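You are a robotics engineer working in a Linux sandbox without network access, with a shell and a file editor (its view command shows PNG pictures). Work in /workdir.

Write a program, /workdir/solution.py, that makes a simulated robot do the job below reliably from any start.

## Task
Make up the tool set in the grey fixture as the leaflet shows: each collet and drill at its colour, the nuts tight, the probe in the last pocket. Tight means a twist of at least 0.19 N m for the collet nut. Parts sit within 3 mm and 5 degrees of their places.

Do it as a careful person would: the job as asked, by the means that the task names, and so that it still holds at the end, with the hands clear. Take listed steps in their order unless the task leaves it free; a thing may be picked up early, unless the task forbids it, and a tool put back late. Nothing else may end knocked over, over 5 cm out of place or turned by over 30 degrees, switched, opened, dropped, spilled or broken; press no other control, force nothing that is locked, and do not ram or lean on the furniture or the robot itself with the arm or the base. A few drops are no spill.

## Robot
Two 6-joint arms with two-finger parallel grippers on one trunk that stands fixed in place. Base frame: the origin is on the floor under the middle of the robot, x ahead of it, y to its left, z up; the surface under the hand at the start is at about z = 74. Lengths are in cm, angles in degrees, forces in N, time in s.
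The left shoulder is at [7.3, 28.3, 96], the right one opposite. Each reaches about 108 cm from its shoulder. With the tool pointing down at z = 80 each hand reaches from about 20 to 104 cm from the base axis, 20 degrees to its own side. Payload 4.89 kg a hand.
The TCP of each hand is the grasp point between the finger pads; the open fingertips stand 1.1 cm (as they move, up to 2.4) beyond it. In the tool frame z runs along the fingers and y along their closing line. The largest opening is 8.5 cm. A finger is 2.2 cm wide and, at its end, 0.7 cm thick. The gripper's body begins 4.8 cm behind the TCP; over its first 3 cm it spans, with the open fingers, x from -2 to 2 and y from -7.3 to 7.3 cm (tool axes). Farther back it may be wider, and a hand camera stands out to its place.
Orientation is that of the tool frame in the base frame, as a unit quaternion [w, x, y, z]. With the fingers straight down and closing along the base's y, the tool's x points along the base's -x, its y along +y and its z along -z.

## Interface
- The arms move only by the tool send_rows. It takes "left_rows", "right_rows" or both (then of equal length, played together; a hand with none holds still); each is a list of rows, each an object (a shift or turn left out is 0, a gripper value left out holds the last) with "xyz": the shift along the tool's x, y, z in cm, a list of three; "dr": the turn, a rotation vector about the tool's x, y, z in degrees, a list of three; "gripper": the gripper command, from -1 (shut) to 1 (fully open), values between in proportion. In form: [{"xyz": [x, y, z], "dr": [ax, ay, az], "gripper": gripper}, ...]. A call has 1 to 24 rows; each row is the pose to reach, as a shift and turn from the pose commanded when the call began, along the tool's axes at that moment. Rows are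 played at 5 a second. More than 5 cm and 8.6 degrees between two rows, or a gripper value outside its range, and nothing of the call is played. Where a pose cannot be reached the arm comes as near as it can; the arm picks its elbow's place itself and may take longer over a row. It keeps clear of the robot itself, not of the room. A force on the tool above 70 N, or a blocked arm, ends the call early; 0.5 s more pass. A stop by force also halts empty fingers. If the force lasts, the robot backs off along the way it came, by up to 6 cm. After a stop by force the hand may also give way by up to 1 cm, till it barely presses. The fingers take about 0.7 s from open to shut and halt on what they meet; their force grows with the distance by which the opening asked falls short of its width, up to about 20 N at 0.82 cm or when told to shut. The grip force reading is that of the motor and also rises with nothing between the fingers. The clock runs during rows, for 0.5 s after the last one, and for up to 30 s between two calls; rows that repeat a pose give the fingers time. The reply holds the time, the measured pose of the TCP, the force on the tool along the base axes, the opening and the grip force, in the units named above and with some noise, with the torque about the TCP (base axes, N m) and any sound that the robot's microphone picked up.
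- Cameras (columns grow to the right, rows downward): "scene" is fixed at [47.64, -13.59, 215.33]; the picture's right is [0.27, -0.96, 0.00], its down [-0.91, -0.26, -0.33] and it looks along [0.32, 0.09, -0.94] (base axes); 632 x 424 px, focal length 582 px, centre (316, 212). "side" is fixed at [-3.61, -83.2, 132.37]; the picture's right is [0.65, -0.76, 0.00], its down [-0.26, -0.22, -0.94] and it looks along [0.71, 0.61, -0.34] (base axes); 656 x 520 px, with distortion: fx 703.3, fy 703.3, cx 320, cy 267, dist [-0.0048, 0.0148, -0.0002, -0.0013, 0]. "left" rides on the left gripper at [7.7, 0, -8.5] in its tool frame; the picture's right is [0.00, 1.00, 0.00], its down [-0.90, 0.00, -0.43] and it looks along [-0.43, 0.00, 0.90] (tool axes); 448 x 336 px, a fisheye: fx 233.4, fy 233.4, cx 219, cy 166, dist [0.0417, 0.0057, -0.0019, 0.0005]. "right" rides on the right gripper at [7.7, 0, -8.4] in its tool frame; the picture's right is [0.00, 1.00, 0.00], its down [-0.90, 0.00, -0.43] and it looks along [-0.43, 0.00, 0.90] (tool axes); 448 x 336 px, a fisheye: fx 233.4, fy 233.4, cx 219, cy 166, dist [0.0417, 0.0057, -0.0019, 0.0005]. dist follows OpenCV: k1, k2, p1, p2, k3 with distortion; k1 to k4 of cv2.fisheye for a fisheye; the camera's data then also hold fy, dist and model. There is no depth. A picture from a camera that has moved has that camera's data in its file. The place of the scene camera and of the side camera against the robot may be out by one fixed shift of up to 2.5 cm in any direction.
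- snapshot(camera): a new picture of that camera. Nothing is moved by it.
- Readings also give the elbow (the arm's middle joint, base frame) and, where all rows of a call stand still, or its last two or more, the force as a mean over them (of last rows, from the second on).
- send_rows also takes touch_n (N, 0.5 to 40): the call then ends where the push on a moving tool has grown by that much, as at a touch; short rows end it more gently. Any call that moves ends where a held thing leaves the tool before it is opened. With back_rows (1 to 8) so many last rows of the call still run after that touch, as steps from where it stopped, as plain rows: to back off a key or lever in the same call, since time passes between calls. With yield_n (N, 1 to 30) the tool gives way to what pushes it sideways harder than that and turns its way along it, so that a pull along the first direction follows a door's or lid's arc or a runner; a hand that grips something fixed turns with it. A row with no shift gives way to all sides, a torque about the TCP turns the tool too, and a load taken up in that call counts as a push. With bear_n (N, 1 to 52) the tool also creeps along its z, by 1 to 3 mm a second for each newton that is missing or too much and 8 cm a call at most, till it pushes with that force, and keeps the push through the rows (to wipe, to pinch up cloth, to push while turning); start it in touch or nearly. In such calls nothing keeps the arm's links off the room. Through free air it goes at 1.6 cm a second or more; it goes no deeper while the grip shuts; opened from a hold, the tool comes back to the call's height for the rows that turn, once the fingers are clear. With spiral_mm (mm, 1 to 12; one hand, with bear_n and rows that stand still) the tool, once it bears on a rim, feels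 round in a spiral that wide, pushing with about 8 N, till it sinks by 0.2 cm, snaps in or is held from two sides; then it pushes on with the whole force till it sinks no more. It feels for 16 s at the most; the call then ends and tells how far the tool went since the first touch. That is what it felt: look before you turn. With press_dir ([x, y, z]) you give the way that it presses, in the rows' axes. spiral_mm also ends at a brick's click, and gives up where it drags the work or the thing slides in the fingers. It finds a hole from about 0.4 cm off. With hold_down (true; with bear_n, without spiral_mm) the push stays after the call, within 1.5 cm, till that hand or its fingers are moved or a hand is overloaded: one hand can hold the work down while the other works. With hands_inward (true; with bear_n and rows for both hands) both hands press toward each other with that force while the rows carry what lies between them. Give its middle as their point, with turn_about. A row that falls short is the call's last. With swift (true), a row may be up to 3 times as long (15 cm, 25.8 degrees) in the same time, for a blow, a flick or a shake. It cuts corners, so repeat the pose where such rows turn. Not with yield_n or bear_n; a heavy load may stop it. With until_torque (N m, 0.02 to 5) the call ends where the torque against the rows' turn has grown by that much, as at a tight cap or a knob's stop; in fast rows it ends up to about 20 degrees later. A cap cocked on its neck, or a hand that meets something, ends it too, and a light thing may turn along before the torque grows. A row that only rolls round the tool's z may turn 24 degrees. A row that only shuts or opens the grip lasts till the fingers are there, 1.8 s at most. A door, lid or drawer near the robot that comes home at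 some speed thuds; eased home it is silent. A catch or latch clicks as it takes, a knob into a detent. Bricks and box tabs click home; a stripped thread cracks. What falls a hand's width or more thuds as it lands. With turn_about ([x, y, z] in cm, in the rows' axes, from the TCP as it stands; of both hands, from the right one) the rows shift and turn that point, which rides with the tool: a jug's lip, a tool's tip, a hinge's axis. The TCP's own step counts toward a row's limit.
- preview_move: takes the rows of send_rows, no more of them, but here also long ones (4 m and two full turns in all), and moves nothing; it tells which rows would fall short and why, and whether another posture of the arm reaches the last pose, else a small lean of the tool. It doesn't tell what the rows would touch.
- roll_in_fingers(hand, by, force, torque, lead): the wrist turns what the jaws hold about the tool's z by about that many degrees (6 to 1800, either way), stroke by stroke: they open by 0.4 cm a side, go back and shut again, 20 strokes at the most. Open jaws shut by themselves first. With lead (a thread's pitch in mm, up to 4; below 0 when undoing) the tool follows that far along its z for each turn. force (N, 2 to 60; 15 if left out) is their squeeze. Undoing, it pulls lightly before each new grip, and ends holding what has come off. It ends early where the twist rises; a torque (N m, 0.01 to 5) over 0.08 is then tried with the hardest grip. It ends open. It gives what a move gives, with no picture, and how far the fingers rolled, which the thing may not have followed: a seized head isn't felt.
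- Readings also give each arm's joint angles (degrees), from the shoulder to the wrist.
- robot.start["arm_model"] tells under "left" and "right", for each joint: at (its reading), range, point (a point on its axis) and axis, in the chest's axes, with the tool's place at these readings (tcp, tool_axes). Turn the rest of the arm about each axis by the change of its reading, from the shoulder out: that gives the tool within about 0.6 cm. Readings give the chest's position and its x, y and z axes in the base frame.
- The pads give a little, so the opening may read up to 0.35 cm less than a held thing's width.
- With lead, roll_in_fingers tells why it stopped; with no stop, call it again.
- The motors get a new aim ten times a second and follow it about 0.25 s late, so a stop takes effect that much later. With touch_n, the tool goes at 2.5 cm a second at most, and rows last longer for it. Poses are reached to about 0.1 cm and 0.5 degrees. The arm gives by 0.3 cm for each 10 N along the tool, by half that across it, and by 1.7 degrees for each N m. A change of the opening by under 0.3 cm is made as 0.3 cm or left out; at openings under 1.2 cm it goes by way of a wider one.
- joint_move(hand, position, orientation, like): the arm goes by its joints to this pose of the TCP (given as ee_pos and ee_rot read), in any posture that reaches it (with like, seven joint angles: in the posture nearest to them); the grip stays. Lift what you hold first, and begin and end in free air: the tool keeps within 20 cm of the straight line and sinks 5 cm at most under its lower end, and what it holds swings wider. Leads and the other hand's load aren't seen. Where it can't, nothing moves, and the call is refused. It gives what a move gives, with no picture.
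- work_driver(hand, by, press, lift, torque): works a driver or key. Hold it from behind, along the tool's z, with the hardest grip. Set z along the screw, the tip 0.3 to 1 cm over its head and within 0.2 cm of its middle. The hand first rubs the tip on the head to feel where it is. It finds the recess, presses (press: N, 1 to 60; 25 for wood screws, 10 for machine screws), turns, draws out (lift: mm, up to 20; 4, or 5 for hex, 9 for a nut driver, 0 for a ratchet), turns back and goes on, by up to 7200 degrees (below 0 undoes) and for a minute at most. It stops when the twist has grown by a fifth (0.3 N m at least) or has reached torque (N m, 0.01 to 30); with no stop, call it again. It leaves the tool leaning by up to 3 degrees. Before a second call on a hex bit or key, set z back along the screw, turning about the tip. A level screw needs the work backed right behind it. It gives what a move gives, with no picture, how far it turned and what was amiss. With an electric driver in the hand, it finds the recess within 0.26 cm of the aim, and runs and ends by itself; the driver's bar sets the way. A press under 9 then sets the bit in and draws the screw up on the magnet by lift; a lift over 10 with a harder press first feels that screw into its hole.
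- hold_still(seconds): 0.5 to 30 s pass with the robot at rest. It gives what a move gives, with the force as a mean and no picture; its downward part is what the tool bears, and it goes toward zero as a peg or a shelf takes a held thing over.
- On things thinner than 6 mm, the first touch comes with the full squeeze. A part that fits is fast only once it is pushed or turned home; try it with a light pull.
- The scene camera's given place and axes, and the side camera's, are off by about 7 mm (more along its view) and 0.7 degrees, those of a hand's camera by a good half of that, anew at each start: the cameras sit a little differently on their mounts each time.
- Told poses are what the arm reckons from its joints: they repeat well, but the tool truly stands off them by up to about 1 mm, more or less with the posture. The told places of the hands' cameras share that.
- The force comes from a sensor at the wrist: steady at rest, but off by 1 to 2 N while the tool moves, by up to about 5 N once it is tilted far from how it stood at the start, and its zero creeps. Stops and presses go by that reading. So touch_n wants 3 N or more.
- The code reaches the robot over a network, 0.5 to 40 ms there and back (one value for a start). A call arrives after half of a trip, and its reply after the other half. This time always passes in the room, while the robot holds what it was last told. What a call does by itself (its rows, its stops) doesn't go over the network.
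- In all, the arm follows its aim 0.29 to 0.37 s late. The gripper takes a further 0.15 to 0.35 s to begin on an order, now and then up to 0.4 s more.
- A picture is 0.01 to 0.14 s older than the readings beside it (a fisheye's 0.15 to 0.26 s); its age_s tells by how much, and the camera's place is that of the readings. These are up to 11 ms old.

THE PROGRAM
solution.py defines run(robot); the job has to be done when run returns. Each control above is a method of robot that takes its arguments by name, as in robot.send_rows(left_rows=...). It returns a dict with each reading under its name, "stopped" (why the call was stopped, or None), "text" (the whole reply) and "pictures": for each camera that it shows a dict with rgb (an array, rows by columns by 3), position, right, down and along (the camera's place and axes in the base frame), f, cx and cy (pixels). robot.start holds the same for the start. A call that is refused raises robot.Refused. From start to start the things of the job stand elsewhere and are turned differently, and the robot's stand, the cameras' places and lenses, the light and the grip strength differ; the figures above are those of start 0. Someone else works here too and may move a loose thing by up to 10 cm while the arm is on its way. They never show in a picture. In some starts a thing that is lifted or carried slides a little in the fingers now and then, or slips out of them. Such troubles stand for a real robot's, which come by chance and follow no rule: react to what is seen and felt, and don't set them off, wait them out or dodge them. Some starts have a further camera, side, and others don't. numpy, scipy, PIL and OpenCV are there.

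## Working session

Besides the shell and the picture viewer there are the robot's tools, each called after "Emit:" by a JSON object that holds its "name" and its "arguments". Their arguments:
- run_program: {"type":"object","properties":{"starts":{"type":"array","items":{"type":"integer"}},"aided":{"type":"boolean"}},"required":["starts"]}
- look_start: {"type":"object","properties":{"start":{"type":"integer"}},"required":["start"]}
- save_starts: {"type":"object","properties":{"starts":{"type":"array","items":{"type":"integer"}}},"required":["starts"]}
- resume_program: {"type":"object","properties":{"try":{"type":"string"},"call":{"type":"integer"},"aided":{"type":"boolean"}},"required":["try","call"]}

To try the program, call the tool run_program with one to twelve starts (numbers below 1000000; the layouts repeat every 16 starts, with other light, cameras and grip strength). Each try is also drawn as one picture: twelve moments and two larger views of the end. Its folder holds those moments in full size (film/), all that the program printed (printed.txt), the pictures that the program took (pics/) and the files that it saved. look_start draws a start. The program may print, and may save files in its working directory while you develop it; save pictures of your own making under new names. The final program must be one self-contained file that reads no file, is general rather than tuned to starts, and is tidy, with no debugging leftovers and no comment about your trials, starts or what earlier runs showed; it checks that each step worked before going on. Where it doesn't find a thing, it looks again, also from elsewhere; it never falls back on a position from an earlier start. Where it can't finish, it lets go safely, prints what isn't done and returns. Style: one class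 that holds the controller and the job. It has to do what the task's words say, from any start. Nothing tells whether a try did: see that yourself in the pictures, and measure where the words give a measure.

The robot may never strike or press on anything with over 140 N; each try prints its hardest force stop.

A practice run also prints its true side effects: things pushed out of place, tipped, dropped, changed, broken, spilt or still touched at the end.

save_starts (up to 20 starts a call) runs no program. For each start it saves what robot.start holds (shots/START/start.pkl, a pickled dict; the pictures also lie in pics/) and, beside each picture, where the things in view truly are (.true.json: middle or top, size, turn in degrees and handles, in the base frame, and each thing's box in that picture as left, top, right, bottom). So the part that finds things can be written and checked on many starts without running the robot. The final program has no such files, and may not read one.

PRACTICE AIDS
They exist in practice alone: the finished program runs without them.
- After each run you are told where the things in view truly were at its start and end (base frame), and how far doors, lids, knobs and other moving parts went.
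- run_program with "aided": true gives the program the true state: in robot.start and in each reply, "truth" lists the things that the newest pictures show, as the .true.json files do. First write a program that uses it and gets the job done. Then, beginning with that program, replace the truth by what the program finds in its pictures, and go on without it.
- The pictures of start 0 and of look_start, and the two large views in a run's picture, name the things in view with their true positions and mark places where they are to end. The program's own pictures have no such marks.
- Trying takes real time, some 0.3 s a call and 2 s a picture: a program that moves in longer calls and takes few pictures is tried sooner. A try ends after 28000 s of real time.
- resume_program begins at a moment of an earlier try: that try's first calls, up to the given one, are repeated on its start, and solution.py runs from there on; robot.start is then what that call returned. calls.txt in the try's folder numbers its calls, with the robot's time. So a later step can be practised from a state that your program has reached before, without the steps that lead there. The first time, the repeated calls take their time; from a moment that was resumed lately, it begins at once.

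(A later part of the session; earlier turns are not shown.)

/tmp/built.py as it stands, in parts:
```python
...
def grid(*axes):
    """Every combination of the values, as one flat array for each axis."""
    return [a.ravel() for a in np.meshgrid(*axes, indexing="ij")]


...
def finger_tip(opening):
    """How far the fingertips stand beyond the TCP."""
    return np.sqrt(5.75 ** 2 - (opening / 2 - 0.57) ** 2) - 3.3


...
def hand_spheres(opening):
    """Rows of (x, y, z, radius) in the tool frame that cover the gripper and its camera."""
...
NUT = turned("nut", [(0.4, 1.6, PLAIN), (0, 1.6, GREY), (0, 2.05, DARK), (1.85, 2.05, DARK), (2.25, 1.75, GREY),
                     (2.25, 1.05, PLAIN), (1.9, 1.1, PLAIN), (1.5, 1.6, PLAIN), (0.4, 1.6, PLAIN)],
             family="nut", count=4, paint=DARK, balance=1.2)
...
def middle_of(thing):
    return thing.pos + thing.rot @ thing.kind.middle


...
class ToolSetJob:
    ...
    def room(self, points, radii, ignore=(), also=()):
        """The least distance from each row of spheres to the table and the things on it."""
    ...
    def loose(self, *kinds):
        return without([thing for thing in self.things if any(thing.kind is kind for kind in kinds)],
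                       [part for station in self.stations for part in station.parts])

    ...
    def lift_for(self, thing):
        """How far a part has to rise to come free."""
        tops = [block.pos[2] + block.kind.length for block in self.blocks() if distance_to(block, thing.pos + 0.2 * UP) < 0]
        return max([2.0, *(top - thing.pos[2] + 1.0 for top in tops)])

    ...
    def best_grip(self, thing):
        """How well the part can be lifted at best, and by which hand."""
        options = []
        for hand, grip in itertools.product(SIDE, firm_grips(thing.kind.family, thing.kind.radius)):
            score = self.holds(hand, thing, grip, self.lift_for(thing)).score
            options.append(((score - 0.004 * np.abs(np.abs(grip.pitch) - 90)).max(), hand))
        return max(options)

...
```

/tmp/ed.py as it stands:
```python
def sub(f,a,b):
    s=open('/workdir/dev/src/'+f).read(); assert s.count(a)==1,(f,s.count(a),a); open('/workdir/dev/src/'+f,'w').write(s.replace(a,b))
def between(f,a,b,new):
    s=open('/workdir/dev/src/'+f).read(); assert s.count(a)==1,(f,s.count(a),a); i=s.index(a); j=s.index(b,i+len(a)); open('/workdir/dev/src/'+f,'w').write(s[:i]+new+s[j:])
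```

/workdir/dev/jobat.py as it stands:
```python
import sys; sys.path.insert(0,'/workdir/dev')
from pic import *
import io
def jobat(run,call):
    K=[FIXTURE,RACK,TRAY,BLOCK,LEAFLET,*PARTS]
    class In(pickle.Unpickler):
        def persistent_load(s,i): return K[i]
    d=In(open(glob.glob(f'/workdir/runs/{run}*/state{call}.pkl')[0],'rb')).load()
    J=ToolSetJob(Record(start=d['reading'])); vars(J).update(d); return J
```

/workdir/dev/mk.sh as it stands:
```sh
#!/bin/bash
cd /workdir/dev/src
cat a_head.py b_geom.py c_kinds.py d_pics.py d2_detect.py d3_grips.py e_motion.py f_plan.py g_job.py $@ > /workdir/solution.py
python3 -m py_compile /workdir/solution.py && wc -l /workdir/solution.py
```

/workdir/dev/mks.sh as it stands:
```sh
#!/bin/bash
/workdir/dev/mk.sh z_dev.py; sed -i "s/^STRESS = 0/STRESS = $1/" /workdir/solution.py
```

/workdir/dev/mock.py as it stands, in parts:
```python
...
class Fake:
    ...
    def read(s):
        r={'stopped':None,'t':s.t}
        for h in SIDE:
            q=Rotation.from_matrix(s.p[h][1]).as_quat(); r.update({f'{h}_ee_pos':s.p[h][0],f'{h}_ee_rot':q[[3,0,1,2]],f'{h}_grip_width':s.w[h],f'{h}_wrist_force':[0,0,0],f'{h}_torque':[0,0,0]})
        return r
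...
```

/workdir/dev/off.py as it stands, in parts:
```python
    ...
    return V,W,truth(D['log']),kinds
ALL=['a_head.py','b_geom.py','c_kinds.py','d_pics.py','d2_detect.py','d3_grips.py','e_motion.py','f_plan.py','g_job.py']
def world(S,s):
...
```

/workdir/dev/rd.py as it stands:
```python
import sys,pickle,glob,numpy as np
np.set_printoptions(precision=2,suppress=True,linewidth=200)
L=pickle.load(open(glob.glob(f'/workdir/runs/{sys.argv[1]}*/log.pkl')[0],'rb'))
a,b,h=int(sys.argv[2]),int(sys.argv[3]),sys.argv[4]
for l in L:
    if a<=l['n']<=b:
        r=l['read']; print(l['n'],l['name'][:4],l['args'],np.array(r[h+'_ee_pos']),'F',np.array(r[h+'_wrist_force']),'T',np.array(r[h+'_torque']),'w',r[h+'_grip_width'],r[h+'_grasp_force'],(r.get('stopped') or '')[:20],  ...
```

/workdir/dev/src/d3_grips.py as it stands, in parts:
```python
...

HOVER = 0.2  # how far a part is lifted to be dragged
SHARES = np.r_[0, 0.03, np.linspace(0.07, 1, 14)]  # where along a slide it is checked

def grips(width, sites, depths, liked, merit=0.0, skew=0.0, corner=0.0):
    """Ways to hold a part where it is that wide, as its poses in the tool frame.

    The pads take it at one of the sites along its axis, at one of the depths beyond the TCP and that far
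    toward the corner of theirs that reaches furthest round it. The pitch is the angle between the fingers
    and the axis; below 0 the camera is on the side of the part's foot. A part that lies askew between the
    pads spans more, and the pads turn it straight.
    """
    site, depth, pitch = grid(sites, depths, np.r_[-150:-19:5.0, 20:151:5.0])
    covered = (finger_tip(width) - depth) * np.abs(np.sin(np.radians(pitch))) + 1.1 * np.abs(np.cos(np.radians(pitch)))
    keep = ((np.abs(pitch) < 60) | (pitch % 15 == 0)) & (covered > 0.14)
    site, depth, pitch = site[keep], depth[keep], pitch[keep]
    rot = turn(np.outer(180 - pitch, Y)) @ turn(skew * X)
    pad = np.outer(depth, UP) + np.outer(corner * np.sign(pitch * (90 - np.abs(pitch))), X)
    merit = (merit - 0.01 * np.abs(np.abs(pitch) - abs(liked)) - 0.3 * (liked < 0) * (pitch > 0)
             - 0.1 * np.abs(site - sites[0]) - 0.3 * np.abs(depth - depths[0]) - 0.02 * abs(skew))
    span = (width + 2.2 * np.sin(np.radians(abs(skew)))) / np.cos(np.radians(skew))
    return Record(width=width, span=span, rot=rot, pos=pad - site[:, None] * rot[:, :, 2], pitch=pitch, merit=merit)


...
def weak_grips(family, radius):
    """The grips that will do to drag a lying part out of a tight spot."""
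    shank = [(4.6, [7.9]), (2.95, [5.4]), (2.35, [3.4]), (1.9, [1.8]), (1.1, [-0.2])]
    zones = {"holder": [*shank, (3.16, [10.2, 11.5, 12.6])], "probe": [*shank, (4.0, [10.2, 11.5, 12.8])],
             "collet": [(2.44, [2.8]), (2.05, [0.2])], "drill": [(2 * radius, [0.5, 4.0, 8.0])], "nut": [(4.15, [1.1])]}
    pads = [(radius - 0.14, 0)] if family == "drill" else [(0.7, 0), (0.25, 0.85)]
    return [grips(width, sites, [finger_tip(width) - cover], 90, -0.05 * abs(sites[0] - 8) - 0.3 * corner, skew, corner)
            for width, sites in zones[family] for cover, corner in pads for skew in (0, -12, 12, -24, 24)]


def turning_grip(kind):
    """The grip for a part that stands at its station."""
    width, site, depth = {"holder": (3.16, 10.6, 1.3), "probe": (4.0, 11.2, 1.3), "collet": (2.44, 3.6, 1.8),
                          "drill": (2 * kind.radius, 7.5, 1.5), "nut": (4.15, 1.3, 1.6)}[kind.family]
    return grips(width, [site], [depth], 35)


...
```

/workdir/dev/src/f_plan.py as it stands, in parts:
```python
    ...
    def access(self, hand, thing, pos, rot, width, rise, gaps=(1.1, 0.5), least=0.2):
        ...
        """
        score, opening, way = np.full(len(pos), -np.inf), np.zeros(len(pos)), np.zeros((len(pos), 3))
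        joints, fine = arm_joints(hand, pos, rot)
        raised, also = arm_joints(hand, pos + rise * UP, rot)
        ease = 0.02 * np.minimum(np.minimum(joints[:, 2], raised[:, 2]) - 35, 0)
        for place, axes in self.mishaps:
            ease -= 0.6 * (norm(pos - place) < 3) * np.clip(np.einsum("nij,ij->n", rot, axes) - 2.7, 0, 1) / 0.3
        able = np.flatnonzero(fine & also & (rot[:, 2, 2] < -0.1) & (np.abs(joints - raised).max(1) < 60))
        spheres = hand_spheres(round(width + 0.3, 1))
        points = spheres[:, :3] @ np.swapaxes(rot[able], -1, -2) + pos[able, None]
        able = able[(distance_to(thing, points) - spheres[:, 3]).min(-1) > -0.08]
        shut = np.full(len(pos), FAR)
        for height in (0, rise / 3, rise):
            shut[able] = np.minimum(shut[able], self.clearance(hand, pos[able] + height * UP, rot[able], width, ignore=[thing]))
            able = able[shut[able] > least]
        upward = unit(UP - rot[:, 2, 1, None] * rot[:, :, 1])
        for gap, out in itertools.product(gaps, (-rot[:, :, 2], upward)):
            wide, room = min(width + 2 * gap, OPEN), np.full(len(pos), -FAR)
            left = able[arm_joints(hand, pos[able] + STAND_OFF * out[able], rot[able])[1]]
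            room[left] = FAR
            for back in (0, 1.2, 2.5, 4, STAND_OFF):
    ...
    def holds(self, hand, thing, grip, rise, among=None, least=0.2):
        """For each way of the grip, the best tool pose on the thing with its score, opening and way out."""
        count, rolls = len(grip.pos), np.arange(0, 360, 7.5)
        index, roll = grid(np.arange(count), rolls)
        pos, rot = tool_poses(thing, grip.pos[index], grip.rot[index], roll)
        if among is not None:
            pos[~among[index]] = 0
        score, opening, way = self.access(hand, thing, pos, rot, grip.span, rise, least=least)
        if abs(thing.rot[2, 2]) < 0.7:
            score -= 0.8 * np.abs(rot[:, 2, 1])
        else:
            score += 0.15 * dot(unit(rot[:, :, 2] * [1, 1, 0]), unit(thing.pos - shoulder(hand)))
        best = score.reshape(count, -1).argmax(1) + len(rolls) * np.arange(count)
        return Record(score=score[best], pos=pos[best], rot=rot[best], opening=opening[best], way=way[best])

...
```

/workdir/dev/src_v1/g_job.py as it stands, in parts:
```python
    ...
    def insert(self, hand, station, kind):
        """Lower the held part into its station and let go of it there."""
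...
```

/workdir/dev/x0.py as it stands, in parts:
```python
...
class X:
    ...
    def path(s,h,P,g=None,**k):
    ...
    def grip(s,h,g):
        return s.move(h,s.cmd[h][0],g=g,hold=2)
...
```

```bash
cd /workdir/dev; python3 - <<'E'
from ed import *
sub('d3_grips.py','def grips(width, sites, depths, liked, merit=0.0, skew=0.0, corner=0.0):','def grips(width, sites, depths, liked, merit=0.0, skew=0.0, corner=0.0, pitches=PITCHES):')
sub('d3_grips.py','grid(sites, depths, np.r_[-150:-19:5.0, 20:151:5.0])','grid(sites, depths, np.r_[-pitches, pitches])')
sub('d3_grips.py','''    keep = ((np.abs(pitch) < 60) | (pitch % 15 == 0)) & (covered > 0.14)
    site, depth, pitch = site[keep], depth[keep], pitch[keep]
''','''    site, depth, pitch = (column[covered > 0.14] for column in (site, depth, pitch))
''')
sub('d3_grips.py','HOVER = 0.2 ','PITCHES = np.r_[20:60:5.0, 60:151:15.0]\nHOVER = 0.2 ')
between('d3_grips.py','    return [grips(width, sites, [finger_tip(width) - cover], 90','def turning_grip','''    return [grips(width, sites, [finger_tip(width) - cover], 90, -0.05 * abs(sites[0] - 8) - 0.3 * corner, skew, corner,
                  np.arange(42.0, 139, 6))
            for width, sites in zones[family] for cover, corner in pads for skew in (0, -12, 12, -24, 24, -32, 32)]


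''')
sub('d3_grips.py','shank = [(4.6, [7.9]),','shank = [(4.6, [7.9, 8.3]),')
sub('f_plan.py','count, rolls = len(grip.pos), np.arange(0, 360, 7.5)','count, rolls = len(grip.pos), np.arange(0, 360, 7.5 if least > 0 else 5)')
sub('f_plan.py','for height in (0, rise / 3, rise):','for height in (0, rise / 3, rise) if rise > 0.5 else (0,):')
sub('f_plan.py','''        spheres = hand_spheres(round(width + 0.3, 1))
        points =''','''        spheres = hand_spheres(round(width + 0.3, 1))
        able = able[self.room(spheres[TELLING, :3] @ np.swapaxes(rot[able], -1, -2) + pos[able, None], spheres[TELLING, 3], [thing]) > least - 0.2]
        points =''')
s=open('src/f_plan.py').read().replace('TELLING','::9'); open('src/f_plan.py','w').write(s)
E
cd ..; timeout 570 dev/par.sh dev/mockclear.py "[3,3,3,3]" 700
```

```text
3 232s drag r-84/4.3 h[-18. -21.]>[-22. -20.] drag r120/-2.6 h[8. 9.]>[ 9. -8.] stage r120/0.8 | |p drag r90/-1.2w2.95 p[-11. -26.]>[ -9. -25.] drag r-90/1.1w2.95 p[ -9. -25.]>[ -9. -24.] drag r-96/2.0 p[ -9. -24.]>[ -7. -23.] stage r-90/1.7 r45/2.6
3 137s drag r84/4.2 h[-18. -21.]>[-23. -21.] drag r122/-2.6w3.16 h[8. 9.]>[ 8. -3.] stage r120/0.5 | |p drag r-78/-0.9w2.95 p[-11. -26.]>[ -9. -25.] stage r105/1.0 r45/2.6
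3 177s drag r-84/4.1w2.95 h[-18. -21.]>[-22. -21.] drag r120/-2.9 h[8. 9.]>[ 9. -5.] stage r120/0.6 | |p drag r-78/-1.5w2.95 p[-11. -26.]>[ -9. -25.] drag r84/0.7w2.95 p[ -9. -25.]>[ -9. -24.] stage r90/1.3 r45/2.6
3 231s drag r-84/4.3 h[-18. -21.]>[-23. -20.] drag r120/-3.0 h[8. 9.]>[ 9. -4.] drag r114/-0.2 h[ 9. -4.]>[ 10. -16.] stage r120/0.9 | |p drag r90/-0.6w2.95 p[-11. -26.]>[-10. -25.] drag r-84/1.2 p[-10. -25.]>[ -8. -24.] stage r-90/1.4 r45/2.6
```

```bash
cd /workdir; dev/mks.sh 0.35
```

```text
1821 /workdir/solution.py
```

Emit:
{"name": "run_program", "arguments": {"starts": [2,4,10,11], "aided": true}}

```text
start 2: the program ran to its end; ended at 3151 s after 1239 calls; force stops 0; side effects: none; picture: runs/020_start2/film.png
truly, at the start (base frame, cm): collet holder middle [83.3, 35.0, 76.2], turned 154.0 degrees; red-topped collet middle [82.8, -0.8, 75.7], turned 139.0 degrees; red-banded drill middle [79.7, -20.8, 79.0], turned -100.0 degrees; collet holder middle [63.4, 22.5, 76.2], turned -117.0 degrees; blue-topped collet middle [79.1, 17.5, 75.7], turned 76.0 degrees; blue-banded drill middle [77.9, -30.6, 79.2], turned -100.0 degrees; collet holder middle [90.4, 17.1, 76.2], turned 162.0 degrees; green-topped collet middle [79.0, -8.7, 75.7], turned 107.0 degrees; green-banded drill middle [80.6, -15.9, 79.5], turned -100.0 degrees; collet holder middle [78.2, -52.0, 76.2], turned 44.0 degrees; yellow-topped collet middle [84.3, 4.6, 75.7], turned 152.0 degrees; yellow-banded drill middle [78.8, -25.7, 79.7], turned -100.0 degrees; setting probe middle [96.5, -41.2, 76.1], turned -93.0 degrees; collet nut middle [68.2, 3.5, 75.1], turned 6.0 degrees; collet nut middle [66.9, -4.6, 75.1], turned -46.0 degrees; collet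 nut middle [70.1, -14.3, 75.1], turned -71.0 degrees
truly, at the end (base frame, cm): collet holder middle [90.0, 8.0, 81.0], turned -90.0 degrees; red-topped collet middle [82.6, 5.9, 75.1], turned -46.0 degrees; red-banded drill middle [79.7, -20.8, 79.0], turned -100.0 degrees; collet holder middle [90.0, 0.0, 81.0], turned -90.0 degrees; blue-topped collet middle [90.0, 0.0, 86.5], turned 27.0 degrees; blue-banded drill middle [90.0, 0.0, 88.2], turned -77.0 degrees; collet holder middle [90.0, -16.0, 81.0], turned 90.0 degrees; green-topped collet middle [90.0, -8.0, 86.5], turned 112.0 degrees; green-banded drill middle [90.0, -8.0, 88.5], turned -92.0 degrees; collet holder middle [90.0, -8.0, 81.0], turned -91.0 degrees; yellow-topped collet middle [90.0, -16.0, 86.5], turned -179.0 degrees; yellow-banded drill middle [90.0, -16.0, 88.7], turned -101.0 degrees; setting probe middle [96.5, -41.2, 76.1], turned -93.0 degrees; collet nut middle [68.2, 3.5, 75.1], turned 6.0 degrees; collet nut middle [66.9, -4.6, 75.1], turned -46.0 degrees; collet nut middle [90.0, 0.0, 87.8], turned -58.0 degrees

start 4: the program ran to its end; ended at 2797 s after 1147 calls; force stops 0; side effects: none; picture: runs/020_start4/film.png
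truly, at the start (base frame, cm): collet holder middle [101.3, 21.0, 76.2], turned 83.0 degrees; red-topped collet middle [81.3, 10.5, 76.2], turned -84.0 degrees; red-banded drill middle [82.3, -10.7, 79.0], turned -89.0 degrees; collet holder middle [85.0, 39.1, 80.6], turned -179.0 degrees; blue-topped collet middle [79.2, 29.3, 75.7], turned -129.0 degrees; blue-banded drill middle [82.4, -20.7, 79.2], turned -89.0 degrees; collet holder middle [87.3, 51.2, 76.2], turned 72.0 degrees; green-topped collet middle [84.8, 0.6, 75.7], turned 177.0 degrees; green-banded drill middle [82.2, -5.7, 79.5], turned -89.0 degrees; collet holder middle [82.8, -42.2, 76.2], turned 0.0 degrees; yellow-topped collet middle [80.8, 15.4, 76.2], turned -84.0 degrees; yellow-banded drill middle [82.3, -15.7, 79.7], turned -89.0 degrees; setting probe middle [95.3, -24.2, 76.2], turned 86.0 degrees; collet nut middle [72.7, 19.7, 75.1], turned -68.0 degrees; collet nut middle [73.1, 8.5, 75.1], turned -139.0 degrees; collet nut middle [69.5, -1.6, 75.1], turned -17.0 degrees
truly, at the end (base frame, cm): collet holder middle [95.0, 2.0, 81.0], turned -91.0 degrees; red-topped collet middle [95.0, 18.0, 86.5], turned -57.0 degrees; red-banded drill middle [95.0, 18.0, 88.0], turned -104.0 degrees; collet holder middle [95.0, 18.0, 81.0], turned -91.0 degrees; blue-topped collet middle [95.0, 10.0, 86.5], turned -146.0 degrees; blue-banded drill middle [95.0, 10.0, 88.2], turned -111.0 degrees; collet holder middle [95.0, 10.0, 81.0], turned -90.0 degrees; green-topped collet middle [95.0, 2.1, 86.5], turned -150.0 degrees; green-banded drill middle [95.0, 2.1, 88.5], turned -81.0 degrees; collet holder middle [95.0, -6.0, 81.0], turned -89.0 degrees; yellow-topped collet middle [95.0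, -6.0, 86.5], turned -103.0 degrees; yellow-banded drill middle [95.0, -6.0, 88.7], turned -82.0 degrees; setting probe middle [95.0, -14.0, 84.1], turned -92.0 degrees; collet nut middle [72.7, 19.7, 75.1], turned -68.0 degrees; collet nut middle [95.0, 2.0, 87.8], turned -124.0 degrees; collet nut middle [95.0, -6.0, 87.8], turned -24.0 degrees

start 10: the program ran to its end; ended at 1670 s after 589 calls; force stops 0; side effects: none; picture: runs/020_start10/film.png
truly, at the start (base frame, cm): collet holder middle [62.4, 20.6, 76.2], turned -176.0 degrees; red-topped collet middle [84.4, 4.4, 75.7], turned 37.0 degrees; red-banded drill middle [79.7, -12.5, 79.0], turned -102.0 degrees; collet holder middle [89.0, 21.6, 76.2], turned 23.0 degrees; blue-topped collet middle [73.9, 12.2, 75.7], turned 20.0 degrees; blue-banded drill middle [77.6, -22.3, 79.2], turned -102.0 degrees; collet holder middle [87.4, 37.4, 76.2], turned 156.0 degrees; green-topped collet middle [77.5, 2.0, 76.2], turned -90.0 degrees; green-banded drill middle [80.8, -7.7, 79.5], turned -102.0 degrees; collet holder middle [79.9, -44.5, 76.2], turned 157.0 degrees; yellow-topped collet middle [82.5, 9.1, 75.7], turned -173.0 degrees; yellow-banded drill middle [78.7, -17.4, 79.7], turned -102.0 degrees; setting probe middle [101.6, -37.0, 76.1], turned 61.0 degrees; collet nut middle [65.8, 9.4, 75.1], turned -92.0 degrees; collet nut middle [69.5, 2.2, 75.1], turned 47.0 degrees; collet nut middle [67.7, -8.7, 75.1], turned 170.0 degrees
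truly, at the end (base frame, cm): collet holder middle [90.0, 13.0, 81.0], turned -91.0 degrees; red-topped collet middle [90.0, 13.0, 86.5], turned 18.0 degrees; red-banded drill middle [90.0, 13.0, 88.0], turned -110.0 degrees; collet holder middle [90.0, -11.0, 81.0], turned -89.0 degrees; blue-topped collet middle [90.1, 5.0, 86.5], turned 17.0 degrees; blue-banded drill middle [90.1, 5.0, 88.2], turned -88.0 degrees; collet holder middle [90.0, 5.0, 81.0], turned -89.0 degrees; green-topped collet middle [90.0, -3.1, 86.5], turned -89.0 degrees; green-banded drill middle [90.0, -3.1, 88.5], turned -102.0 degrees; collet holder middle [90.0, -3.0, 81.0], turned -91.0 degrees; yellow-topped collet middle [90.0, -11.0, 86.5], turned -176.0 degrees; yellow-banded drill middle [90.0, -11.0, 88.7], turned -94.0 degrees; setting probe middle [90.0, -18.9, 84.8], turned 52.0 degrees; collet nut middle [90.0, 5.0, 87.8], turned -77.0 degrees; collet nut middle [90.0, 13.0, 87.8], turned 55.0 degrees; collet nut middle [90.0, -3.0, 87.8], turned -168.0 degrees

start 11: the program ran to its end; ended at 2918 s after 1191 calls; force stops 0; side effects: none; picture: runs/020_start11/film.png
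truly, at the start (base frame, cm): collet holder middle [99.2, 37.9, 76.2], turned -46.0 degrees; red-topped collet middle [76.1, -4.2, 75.7], turned 29.0 degrees; red-banded drill middle [76.6, -16.6, 79.0], turned -86.0 degrees; collet holder middle [66.9, 31.4, 76.2], turned -138.0 degrees; blue-topped collet middle [70.3, 12.1, 75.7], turned -144.0 degrees; blue-banded drill middle [77.2, -26.6, 79.2], turned -86.0 degrees; collet holder middle [85.1, 40.0, 76.2], turned 176.0 degrees; green-topped collet middle [83.0, 4.4, 75.7], turned 154.0 degrees; green-banded drill middle [76.3, -11.6, 79.5], turned -86.0 degrees; collet holder middle [81.4, -45.3, 76.2], turned -59.0 degrees; yellow-topped collet middle [81.7, 17.3, 75.7], turned 8.0 degrees; yellow-banded drill middle [76.9, -21.6, 79.7], turned -86.0 degrees; setting probe middle [91.1, -27.3, 76.1], turned -2.0 degrees; collet nut middle [66.7, 19.2, 75.1], turned -155.0 degrees; collet nut middle [67.0, 1.8, 75.1], turned -90.0 degrees; collet nut middle [68.8, -8.4, 75.1], turned 177.0 degrees
truly, at the end (base frame, cm): collet holder middle [90.0, -11.0, 81.0], turned 89.0 degrees; red-topped collet middle [90.0, 13.0, 86.5], turned 31.0 degrees; red-banded drill middle [90.0, 12.9, 88.0], turned -60.0 degrees; collet holder middle [90.0, 13.0, 81.0], turned -89.0 degrees; blue-topped collet middle [89.9, 5.0, 86.5], turned -153.0 degrees; blue-banded drill middle [89.9, 5.0, 88.2], turned -71.0 degrees; collet holder middle [90.0, -2.9, 81.0], turned -90.0 degrees; green-topped collet middle [89.9, -2.9, 86.5], turned 145.0 degrees; green-banded drill middle [89.9, -2.9, 88.5], turned -79.0 degrees; collet holder middle [90.0, 5.0, 81.0], turned -89.0 degrees; yellow-topped collet middle [90.0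, -11.0, 86.5], turned -13.0 degrees; yellow-banded drill middle [90.1, -11.0, 88.7], turned -71.0 degrees; setting probe middle [95.0, -28.5, 76.1], turned -8.0 degrees; collet nut middle [66.7, 19.2, 75.1], turned -155.0 degrees; collet nut middle [90.0, 13.0, 87.8], turned -78.0 degrees; collet nut middle [68.8, -8.4, 75.1], turned 177.0 degrees
```

```bash
cd /workdir/runs; for s in 2 4 10 11; do echo == $s; grep "STRESS DROP\|Mishap\|END\|NOTE\|GAVE\|Trace\|Error\|held thing" 020_start$s/out.txt | cut -c1-130 | uniq -c | sed 's/^ *//'; done
```

```text
== 2
1 Mishap: the fingers missed the holder.
2 Mishap: the holder isn't where it was.
1     #438 stopped in row 4 (left hand): the held thing left the tool
1 Mishap: the holder slipped out.
1     #580 NOTE heard: thud
1 #581 STRESS DROP red collet at [-3.94 13.71 24.27] w0.0
1 Mishap: the red collet slipped out.
1     #661 stopped in row 5 (right hand): the held thing left the too
1 Mishap: the red collet slipped out.
2 Mishap: no grip on the red collet.
1 GAVE UP red red collet
1 #811 STRESS DROP blue collet at [-0.88  7.51 17.08] w0.0
1 Mishap: the blue collet slipped out.
1 #1038 STRESS DROP nut at [-0.74  8.54 19.39] w0.8
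1 Mishap: the nut slipped out.
3 Mishap: no room to touch the nut.
1 GAVE UP blue nut
1 Mishap: the nut isn't where it was.
3 Mishap: no grip on the nut.
1 GAVE UP green nut
1 END calls 1239 sim 3150.5 real 2378 cpu 962 mem 446
== 4
1 Mishap: the fingers missed the probe.
5 Mishap: no grip on the nut.
1 GAVE UP blue nut
3 Mishap: no grip on the nut.
1 #1032 STRESS DROP nut at [-1.04 -8.44 23.92] w0.0
1 Mishap: the nut slipped out.
1 END calls 1147 sim 2796.8 real 2014 cpu 683 mem 414
== 10
1 #512 STRESS DROP nut at [-0.95  8.24 15.46] w4.16
1 #586 STRESS DROP probe at [ -0.71 -16.49  18.6 ] w0.52
1 Mishap: the probe slipped out.
3 Mishap: no room to touch the probe.
1 GAVE UP last probe
1 END calls 589 sim 1670.4 real 1240 cpu 423 mem 407
== 11
1 Mishap: the holder isn't where it was.
1 #202 STRESS DROP holder at [-1.98 31.93 19.63] w0.0
1 Mishap: the holder slipped out.
1 #587 STRESS DROP blue drill at [-0.63  7.58 18.02] w0.82
4 Mishap: no grip on the nut.
1 GAVE UP blue nut
4 Mishap: no grip on the nut.
1 GAVE UP green nut
4 Mishap: no grip on the nut.
1 GAVE UP yellow nut
1 END calls 1191 sim 2917.8 real 2050 cpu 693 mem 426
```

```bash
cd /workdir/runs; grep -n "nut" 020_start11/out.txt | cut -c1-170 | head -30; grep -n "nut" 020_start4/out.txt | cut -c1-170 | head -24
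```

```text
12:    nut[68.84 -8.4  74.98]t2 err[ 0.04 -0.   -0.12]t0 b0.95
13:    nut[66.98  1.82 74.99]t2 err[-0.02  0.02 -0.11]t0 b0.95
15:    nut[ 69.04 -20.09  74.95]t3 err[  0.24 -11.69  -0.15]t0 b0.87
18:    nut[66.66 19.21 75.06]t1 err[-0.04  0.01 -0.04]t0 b0.85
240:#658 t1760 fill red nut
241:  #663 refind nut[66.89  1.75 75.12]t0 err[-0.11 -0.05  0.02]t0 b0.90 n2
242:  #663 t1779 pick plan(left nut[66.89  1.75 75.12]t0 err[-0.11 -0.05  0.02]t0 z[ 0.5  -0.29 -0.82] cam-0.6 w4.15 o6.4 s2.74) [_,_]
243:    #667 refind nut[66.84  1.82 75.12]t0 err[-0.16  0.02  0.02]t0 b0.50 n1
244:    #667 refind nut[66.89  1.77 75.12]t0 err[-0.11 -0.03  0.02]t0 b0.77 n3
245:  #671 t1799 lower left nut[90.12 12.89 87.62]t0 err[23.42 -6.31 12.52]t0 8.50
246:    #673 load False nut[90.11 12.87 96.13]t0 err[-0.09  0.07  0.03]t0 w4.15
247:    -> release nut[90.13 12.9  87.77]t0 err[ 0.13 -0.1  -0.03]t0
248:  -> lower nut[90.13 12.9  87.77]t0 err[ 0.13 -0.1  -0.03]t0
250:  #681 feel True above 0.41 nut[90.12 12.89 87.73]t0 err[ 0.12 -0.11 -0.07]t0 F0.9,-1.1
251:nut above 0.4051964204822873
252:#681 t1822 fill blue nut
253:  #681 TROUBLE in make_handy: no grip on the nut
254:Mishap: no grip on the nut.
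256:#681 t1822 review blue nut
257:  #686 feel False above 0.30 nut[90.08  5.01 87.62]t0 err[ 0.08 -7.99 -0.18]t0 F0.1,-1.1
261:#737 t1942 fill blue nut
262:  #737 TROUBLE in make_handy: no grip on the nut
263:Mishap: no grip on the nut.
265:#737 t1942 review blue nut
266:  #742 feel False above 0.30 nut[90.08  5.01 87.62]t0 err[ 0.08 -7.99 -0.18]t0 F-0.3,-0.3
270:#793 t2066 fill blue nut
271:  #793 TROUBLE in make_handy: no grip on the nut
272:Mishap: no grip on the nut.
274:#793 t2066 review blue nut
275:  #798 feel False above 0.30 nut[90.08  5.01 87.62]t0 err[ 0.08 -7.99 -0.18]t0 F-0.1,-0.8
12:    nut[73.03  8.55 75.  ]t1 err[-0.07  0.05 -0.1 ]t0 b0.96
14:    nut[72.63 19.66 75.03]t2 err[-0.07 -0.04 -0.07]t0 b0.92
15:    nut[ 75.16 -13.16  74.99]t1 err[  5.66 -11.56  -0.11]t0 b0.92
16:    nut[69.44 -1.63 74.98]t2 err[-0.06 -0.03 -0.12]t0 b0.91
227:#585 t1589 fill red nut
228:  #585 TROUBLE in make_handy: no grip on the nut
229:Mishap: no grip on the nut.
231:#585 t1589 review red nut
232:  #590 feel False above 0.30 nut[94.93 18.   87.62]t0 err[22.23 -1.7  12.52]t0 F0.1,-0.8
237:#639 t1697 fill red nut
238:  #646 refind nut[ 75.05 -13.2   75.12]t0 err[  5.55 -11.6    0.02]t0 b0.93 n2
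239:  #646 t1720 pick plan(left nut[ 75.05 -13.2   75.12]t0 err[  5.55 -11.6    0.02]t0 z[ 0.46 -0.35 -0.82] cam-0.6 w4.15 o6.4 s2.63) [_,_]
240:    #650 refind nut[ 75.15 -13.18  75.12]t0 err[  5.65 -11.58   0.02]t0 b0.63 n1
241:    #650 refind nut[ 75.07 -13.18  75.12]t0 err[  5.57 -11.58   0.02]t0 b0.83 n3
242:  #654 t1738 lower left nut[94.93 18.   87.62]t0 err[22.23 -1.7  12.52]t0 8.50
243:    #656 load False nut[95.02 17.91 96.15]t1 err[22.32 -1.79 21.05]t0 w4.13
244:    -> release nut[94.91 18.01 87.78]t0 err[22.21 -1.69 12.68]t0
245:  -> lower nut[94.91 18.01 87.78]t0 err[22.21 -1.69 12.68]t0
247:  #664 feel True above 0.46 nut[94.93 18.   87.78]t0 err[22.23 -1.7  12.68]t0 F0.5,-1.0
248:nut above 0.4551964204822987
249:#664 t1761 fill blue nut
250:  #664 TROUBLE in make_handy: no grip on the nut
251:Mishap: no grip on the nut.
253:#664 t1761 review blue nut
```

```bash
cd /workdir; cat > /tmp/t8.py <<'E'
import sys; sys.path.insert(0,'/workdir/dev')
from jobat import *
J=jobat('020_start11',681)
for t in J.loose(NUT):
    print(middle_of(t),t.rot[:,2],J.best_grip(t),J.lift_for(t))
print([(t.kind.name,middle_of(t)) for t in J.things if t.kind.boxes is not None], J.mishaps)
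E
python3 /tmp/t8.py
```

```text
[68.85 -8.4  75.12] [0. 0. 1.] (np.float64(-inf), 'right') 2.0
[68.85 -8.4  75.12] [0. 0. 1.] (np.float64(-inf), 'right') 2.0
[68.85 -8.4  75.12] [0. 0. 1.] (np.float64(-inf), 'right') 2.0
[('fixture', array([89.98, -2.99, 81.5 ])), ('rack', array([80.95, 29.  , 81.5 ])), ('drill block', array([ 76.64, -19.01,  77.4 ])), ('tray', array([77.43,  9.53, 75.4 ])), ('rack', array([ 81.11, -34.99,  81.5 ])), ('leaflet', array([114.07,   7.53, 100.08]))] [(array([85.07, 40.02, 76.3 ]), array([[1., 0., 0.],
       [0., 1., 0.],
       [0., 0., 1.]])), (array([90.24, 28.23, 91.61]), array([[1., 0., 0.],
       [0., 1., 0.],
       [0., 0., 1.]]))]
```

```bash
cd /workdir/runs; sed -n 20,75p 020_start2/out.txt | cut -c1-200; grep -n -A22 "#581 STRESS" 020_start2/out.txt | cut -c1-200
```

```text
    yellow collet[84.29  4.54 76.15]t3 err[-0.01 -0.06  0.45]t0 b0.56
    yellow drill[ 78.91 -25.58  79.79]t1 err[0.11 0.12 0.09]t0 b0.68
    red drill[ 79.85 -20.7   79.04]t2 err[0.15 0.1  0.04]t0 b0.77
    green drill[ 80.62 -15.79  79.61]t0 err[0.02 0.11 0.11]t0 b0.59
    blue drill[ 78.03 -30.53  79.32]t2 err[0.13 0.07 0.12]t0 b0.48
#46 t104 drag left holder[90.46 17.05 76.33]t92 err[ 0.06 -0.05  0.13]t90
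  #52 refind holder[90.37 17.03 76.25]t90 err[-0.03 -0.07  0.05]t90 b0.43 n2
  #52 t151 pick plan(left holder[90.37 17.03 76.25]t90 err[-0.03 -0.07  0.05]t90 z[ 0.2  -0.4  -0.89] cam-0.3 w1.9 o4.1 s1.47) slide[ 3.82 -1.2 ]-12.0 [_,_]
    #56 refind holder[90.39 17.11 76.25]t90 err[-0.01  0.01  0.05]t90 b0.32 n1
    #56 refind holder[90.37 17.05 76.25]t90 err[-0.03 -0.05  0.05]t90 b0.39 n3
    #59 TROUBLE in pick: the fingers missed the holder
Mishap: the fingers missed the holder.
#59 t187 let_go 
#61 t190 survey 
    take_stock #105 cpu222 [] missing []
    rummage #119 cpu269 [[94.94 16.44 74.  ]] missing []
#119 t331 drag left holder[90.21 17.02 76.27]t90 err[ 0.01 -0.08  0.07]t90
  #124 refind holder[90.11 17.04 76.24]t89 err[-0.09 -0.06  0.04]t90 b0.39 n2
  #124 t369 pick plan(left holder[90.11 17.04 76.24]t89 err[-0.09 -0.06  0.04]t90 z[ 0.18 -0.4  -0.9 ] cam0.3 w1.9 o4.1 s1.11) slide[ 3.8  -1.25]-12.0 [_,_]
    #128 refind holder[90.29 17.03 76.24]t89 err[ 0.09 -0.07  0.04]t90 b0.55 n1
    #128 refind holder[90.15 17.04 76.25]t90 err[-0.05 -0.06  0.05]t90 b0.44 n3
  #133 stopped in row 3 (left hand): the force on the tool change
  -> release holder[94.03 15.82 76.28]t90 err[ 0.33 -0.08  0.08]t90
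  #140 refind holder[93.72 15.85 76.13]t90 err[ 0.02 -0.05 -0.07]t90 b0.60 n2
#140 t425 drag left holder[93.72 15.85 76.13]t90 err[ 0.02 -0.05 -0.07]t90
  #145 refind holder[93.72 15.85 76.14]t90 err[ 0.02 -0.05 -0.06]t90 b0.62 n2
  #145 t457 pick plan(left holder[93.72 15.85 76.14]t90 err[ 0.02 -0.05 -0.06]t90 z[ 0.09 -0.24 -0.97] cam-0.2 w4.6 o8.2 s3.20) slide[ 2.23 -0.13]-6.0 [_,_]
    #149 refind holder[93.76 15.81 76.14]t90 err[ 0.06 -0.09 -0.06]t90 b0.46 n1
    #149 refind holder[93.73 15.85 76.12]t90 err[ 0.03 -0.05 -0.08]t90 b0.57 n3
  #154 stopped in row 3 (left hand): the force on the tool change
  -> release holder[95.41 15.27 76.12]t90 err[-0.49 -0.43 -0.08]t90
  #161 refind holder[95.13 15.6  76.34]t92 err[-0.77 -0.1   0.14]t90 b0.20 n2
  #161 TROUBLE in inspect: the holder isn't where it was
Mishap: the holder isn't where it was.
#161 t505 let_go 
#161 t505 survey 
    take_stock #205 cpu417 [] missing []
    holder[95.9  15.68 76.09]t92 err[ 0.   -0.02 -0.11]t90 b0.73
    nut[66.92 -4.56 75.07]t3 err[ 0.02  0.04 -0.03]t0 b0.94
    rummage #219 cpu419 [[95.41 15.27 74.  ]] missing []
#219 t641 fill red holder
  #225 refind holder[83.28 34.94 76.3 ]t91 err[-0.02 -0.06  0.1 ]t90 b0.68 n2
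  #225 t665 pick plan(left holder[83.28 34.94 76.3 ]t91 err[-0.02 -0.06  0.1 ]t90 z[ 0.65 -0.32 -0.69] cam0.7 w4.6 o6.8 s2.71) [_,_]
    #228 refind holder[83.27 34.94 76.3 ]t91 err[-0.03 -0.06  0.1 ]t90 b0.76 n1
    #228 refind holder[83.27 34.94 76.29]t91 err[-0.03 -0.06  0.09]t90 b0.71 n3
  #232 t680 lower left holder[89.99  8.03 81.8 ]t0 err[-5.91 -7.67  5.6 ]t90 7.90
    #235 load False holder[90.04  8.05 89.61]t0 err[-0.16  0.15  0.01]t1 w4.61
    -> release holder[90.03  8.01 81.84]t0 err[-0.07  0.11  0.14]t0
  -> lower holder[90.03  8.01 81.84]t0 err[-0.07  0.11  0.14]t0
  #242 stopped in row 16 (left hand): the force on the tool chang
  #243 feel True above 0.67 holder[89.99  8.03 81.67]t0 err[-0.11  0.13 -0.03]t0 F2.2,0.2
  -> stroke_for stroke(left 21 z[ 0.35  0.46 -0.82] cam-0.6)
  #248 stopped in row 14 (left hand): the torque grew by the amou
  #253 stopped in row 20 (left hand): the force on the tool chang
  #254 feel True above -0.05 holder[89.99  8.03 80.95]t0 err[-0.01  0.03 -0.05]t0 F2.1,-0.1
#254 t736 fill blue holder
173:#581 STRESS DROP red collet at [-3.94 13.71 24.27] w0.0
174-    #581 TROUBLE in carry: the red collet slipped out
175-Mishap: the red collet slipped out.
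176-#581 t1565 let_go 
177-#581 t1565 review red red collet
178-  #586 feel False above 1.10 red collet[89.99  8.03 87.6 ]t0 err[3.19 1.83 4.3 ]t0 F0.5,-1.3
179-#586 t1580 survey 
180-    take_stock #631 cpu621 [] missing ['red collet']
181-      truth [('red-topped collet', [86.8, 6.2, 83.3], 0), ('red-topped collet', [86.8, 6.2, 83.3], 0)]
182-    rummage #645 cpu626 [[86.93  6.26 74.  ]] missing []
183-    red collet[86.82  6.21 83.55]t3 err[0.02 0.01 0.25]t0 b0.87
184-#645 t1716 fill red red collet
185-  #653 refind red collet[86.97  6.38 83.25]t0 err[ 0.17  0.18 -0.05]t0 b0.80 n2
186-  #653 t1744 pick plan(right red collet[86.97  6.38 83.25]t0 err[ 0.17  0.18 -0.05]t0 z[ 0.43  0.25 -0.87] cam-0.5 w2.44 o4.6 s2.97) [_,_]
187-    #656 refind red collet[87.13  6.48 83.25]t0 err[ 0.33  0.28 -0.05]t0 b0.88 n1
188-    #656 refind red collet[87.03  6.38 83.25]t0 err[ 0.23  0.18 -0.05]t0 b0.79 n3
189-  #660 t1759 lower right red collet[89.99  8.03 87.6 ]t0 err[3.19 1.83 2.3 ]t0 2.85
190-    #661 stopped in row 5 (right hand): the held thing left the too
191-    #661 TROUBLE in carry: the red collet slipped out
192-Mishap: the red collet slipped out.
193-#661 t1761 let_go 
194-#661 t1761 review red red collet
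195-  #666 feel False above 1.10 red collet[89.99  8.03 87.6 ]t0 err[ 7.59  1.93 12.5 ]t83 F0.5,-1.3
```

```bash
cd /workdir; python3 dev/rd.py 020_start2 56 60 left | cut -c1-170;  python3 dev/rd.py 020_start2 130 134 left | cut -c1-170; python3 dev/rd.py 020_start2 151 156 left | cut -c1-170; sed -n 196,212p runs/020_start2/out.txt | cut -c1-200; python3 dev/pic.py 020_start2 | tr ')' '\n' | grep -i "rummage" | tr -d '\n' | sed "s/, \['[a-z_', ]*\]//g"
```

```text
56 snap {'camera': 'left'} [93.73 18.83 83.91] F [-0.3  0.6  1.3] T [ 0.01 -0.03  0.  ] w 4.11 0.1   
57 send {} [93.95 18.46 82.82] F [-0.8  0.6  1.5] T [ 0.01 -0.07  0.03] w 4.11 0.1   
58 send {'touch_n': 6} [94.94 16.44 78.37] F [-0.3  0.2  1.2] T [ 0.05 -0.01  0.  ] w 4.11 0.2   
59 send {} [94.96 16.43 78.42] F [ 1.3 -0.2  2.6] T [-0.03 -0.01 -0.01] w 1.09 34.8   
60 send {} [94.99 16.43 78.31] F [-0.5  0.6  1.2] T [ 0.   -0.04 -0.01] w 4.11 0.0   
130 send {'touch_n': 6} [94.64 16.38 78.33] F [-0.6  1.4  1.6] T [-0.08 -0.04 -0.01] w 4.08 0.0   
131 send {} [94.64 16.37 78.32] F [-0.3  0.9  1.6] T [-0.06 -0.01  0.01] w 1.8 35.4   
132 send {'touch_n': 15} [98.27 14.22 78.55] F [-1.8  0.8  1.1] T [ 0.01 -0.03  0.07] w 1.09 34.4   
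133 send {'touch_n': 3} [98.27 14.19 78.35] F [-1.8  1.5  0.2] T [-0.04 -0.13  0.02] w 1.09 34.6 stopped in row 3 (le  
134 send {} [98.29 14.19 78.49] F [-0.7  1.1  1.2] T [-0.06 -0.1   0.02] w 4.11 0.0   
151 send {'touch_n': 6} [92.12 17.04 77.58] F [0.1 0.6 1.2] T [-0.05  0.01 -0.01] w 8.19 0.1   
152 send {} [92.14 17.07 77.61] F [-0.3  0.8  1. ] T [-0.02 -0.04  0.  ] w 5.0 34.7   
153 send {'touch_n': 15} [94.47 17.14 77.62] F [-0.6  1.1 -2.2] T [-0.02 -0.08  0.01] w 5.0 34.7   
154 send {'touch_n': 3} [94.48 17.12 77.61] F [-0.6  0.7  0.6] T [-0.04 -0.08 -0.01] w 5.0 34.7 stopped in row 3 (le  
155 send {} [94.48 17.13 77.61] F [-0.4  0.7  0.8] T [-0.08 -0.07 -0.01] w 8.19 0.0   
156 send {} [94.17 18.54 83.4 ] F [0.1 0.4 0.6] T [-0.03  0.   -0.01] w 8.19 0.1   
#666 t1776 survey 
    take_stock #711 cpu672 [] missing []
    tray[77.09  4.42 75.4 ]t0 b0.97
    red collet[82.38  6.08 75.3 ]t87 err[-0.02 -0.02  0.2 ]t83 b0.71
    yellow collet[84.23  4.27 76.18]t3 err[-0.07 -0.03  0.48]t0 b0.56
    rummage #725 cpu674 [[89.29  7.62 74.  ]] missing []
#725 t1908 fill red red collet
  #725 TROUBLE in make_handy: no grip on the red collet
Mishap: no grip on the red collet.
#725 t1908 let_go 
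#725 t1908 review red red collet
  #731 feel False above 1.10 red collet[89.99  8.03 87.6 ]t0 err[ 7.59  1.93 12.5 ]t83 F2.4,0.0
#731 t1940 survey 
    take_stock #775 cpu731 [] missing []
    rummage #789 cpu732 [[89.29  7.62 74.  ]] missing []
#789 t2075 fill red red collet
  #789 TROUBLE in make_handy: no grip on the red collet
, (109, (111, (113, (115, (117, (119, (209, (211, (213, (215, (217, (219, (361, (363, (365, (367, (369, (371, (495, (497, (499, (501, (503, (505, (635, (637, (639, (641, (643, (645, (715, (717, (719, (721, (723, (725, (779, (781, (783, (785, (787, (789, (864, (866, (868, (870, (872, (874, (1101, (1103, (1105, (1107, (1109, (1111, (1165, (1167, (1169, (1171, (1173, (1175, (1229, (1231, (1233, (1235, (1237, (1239
```

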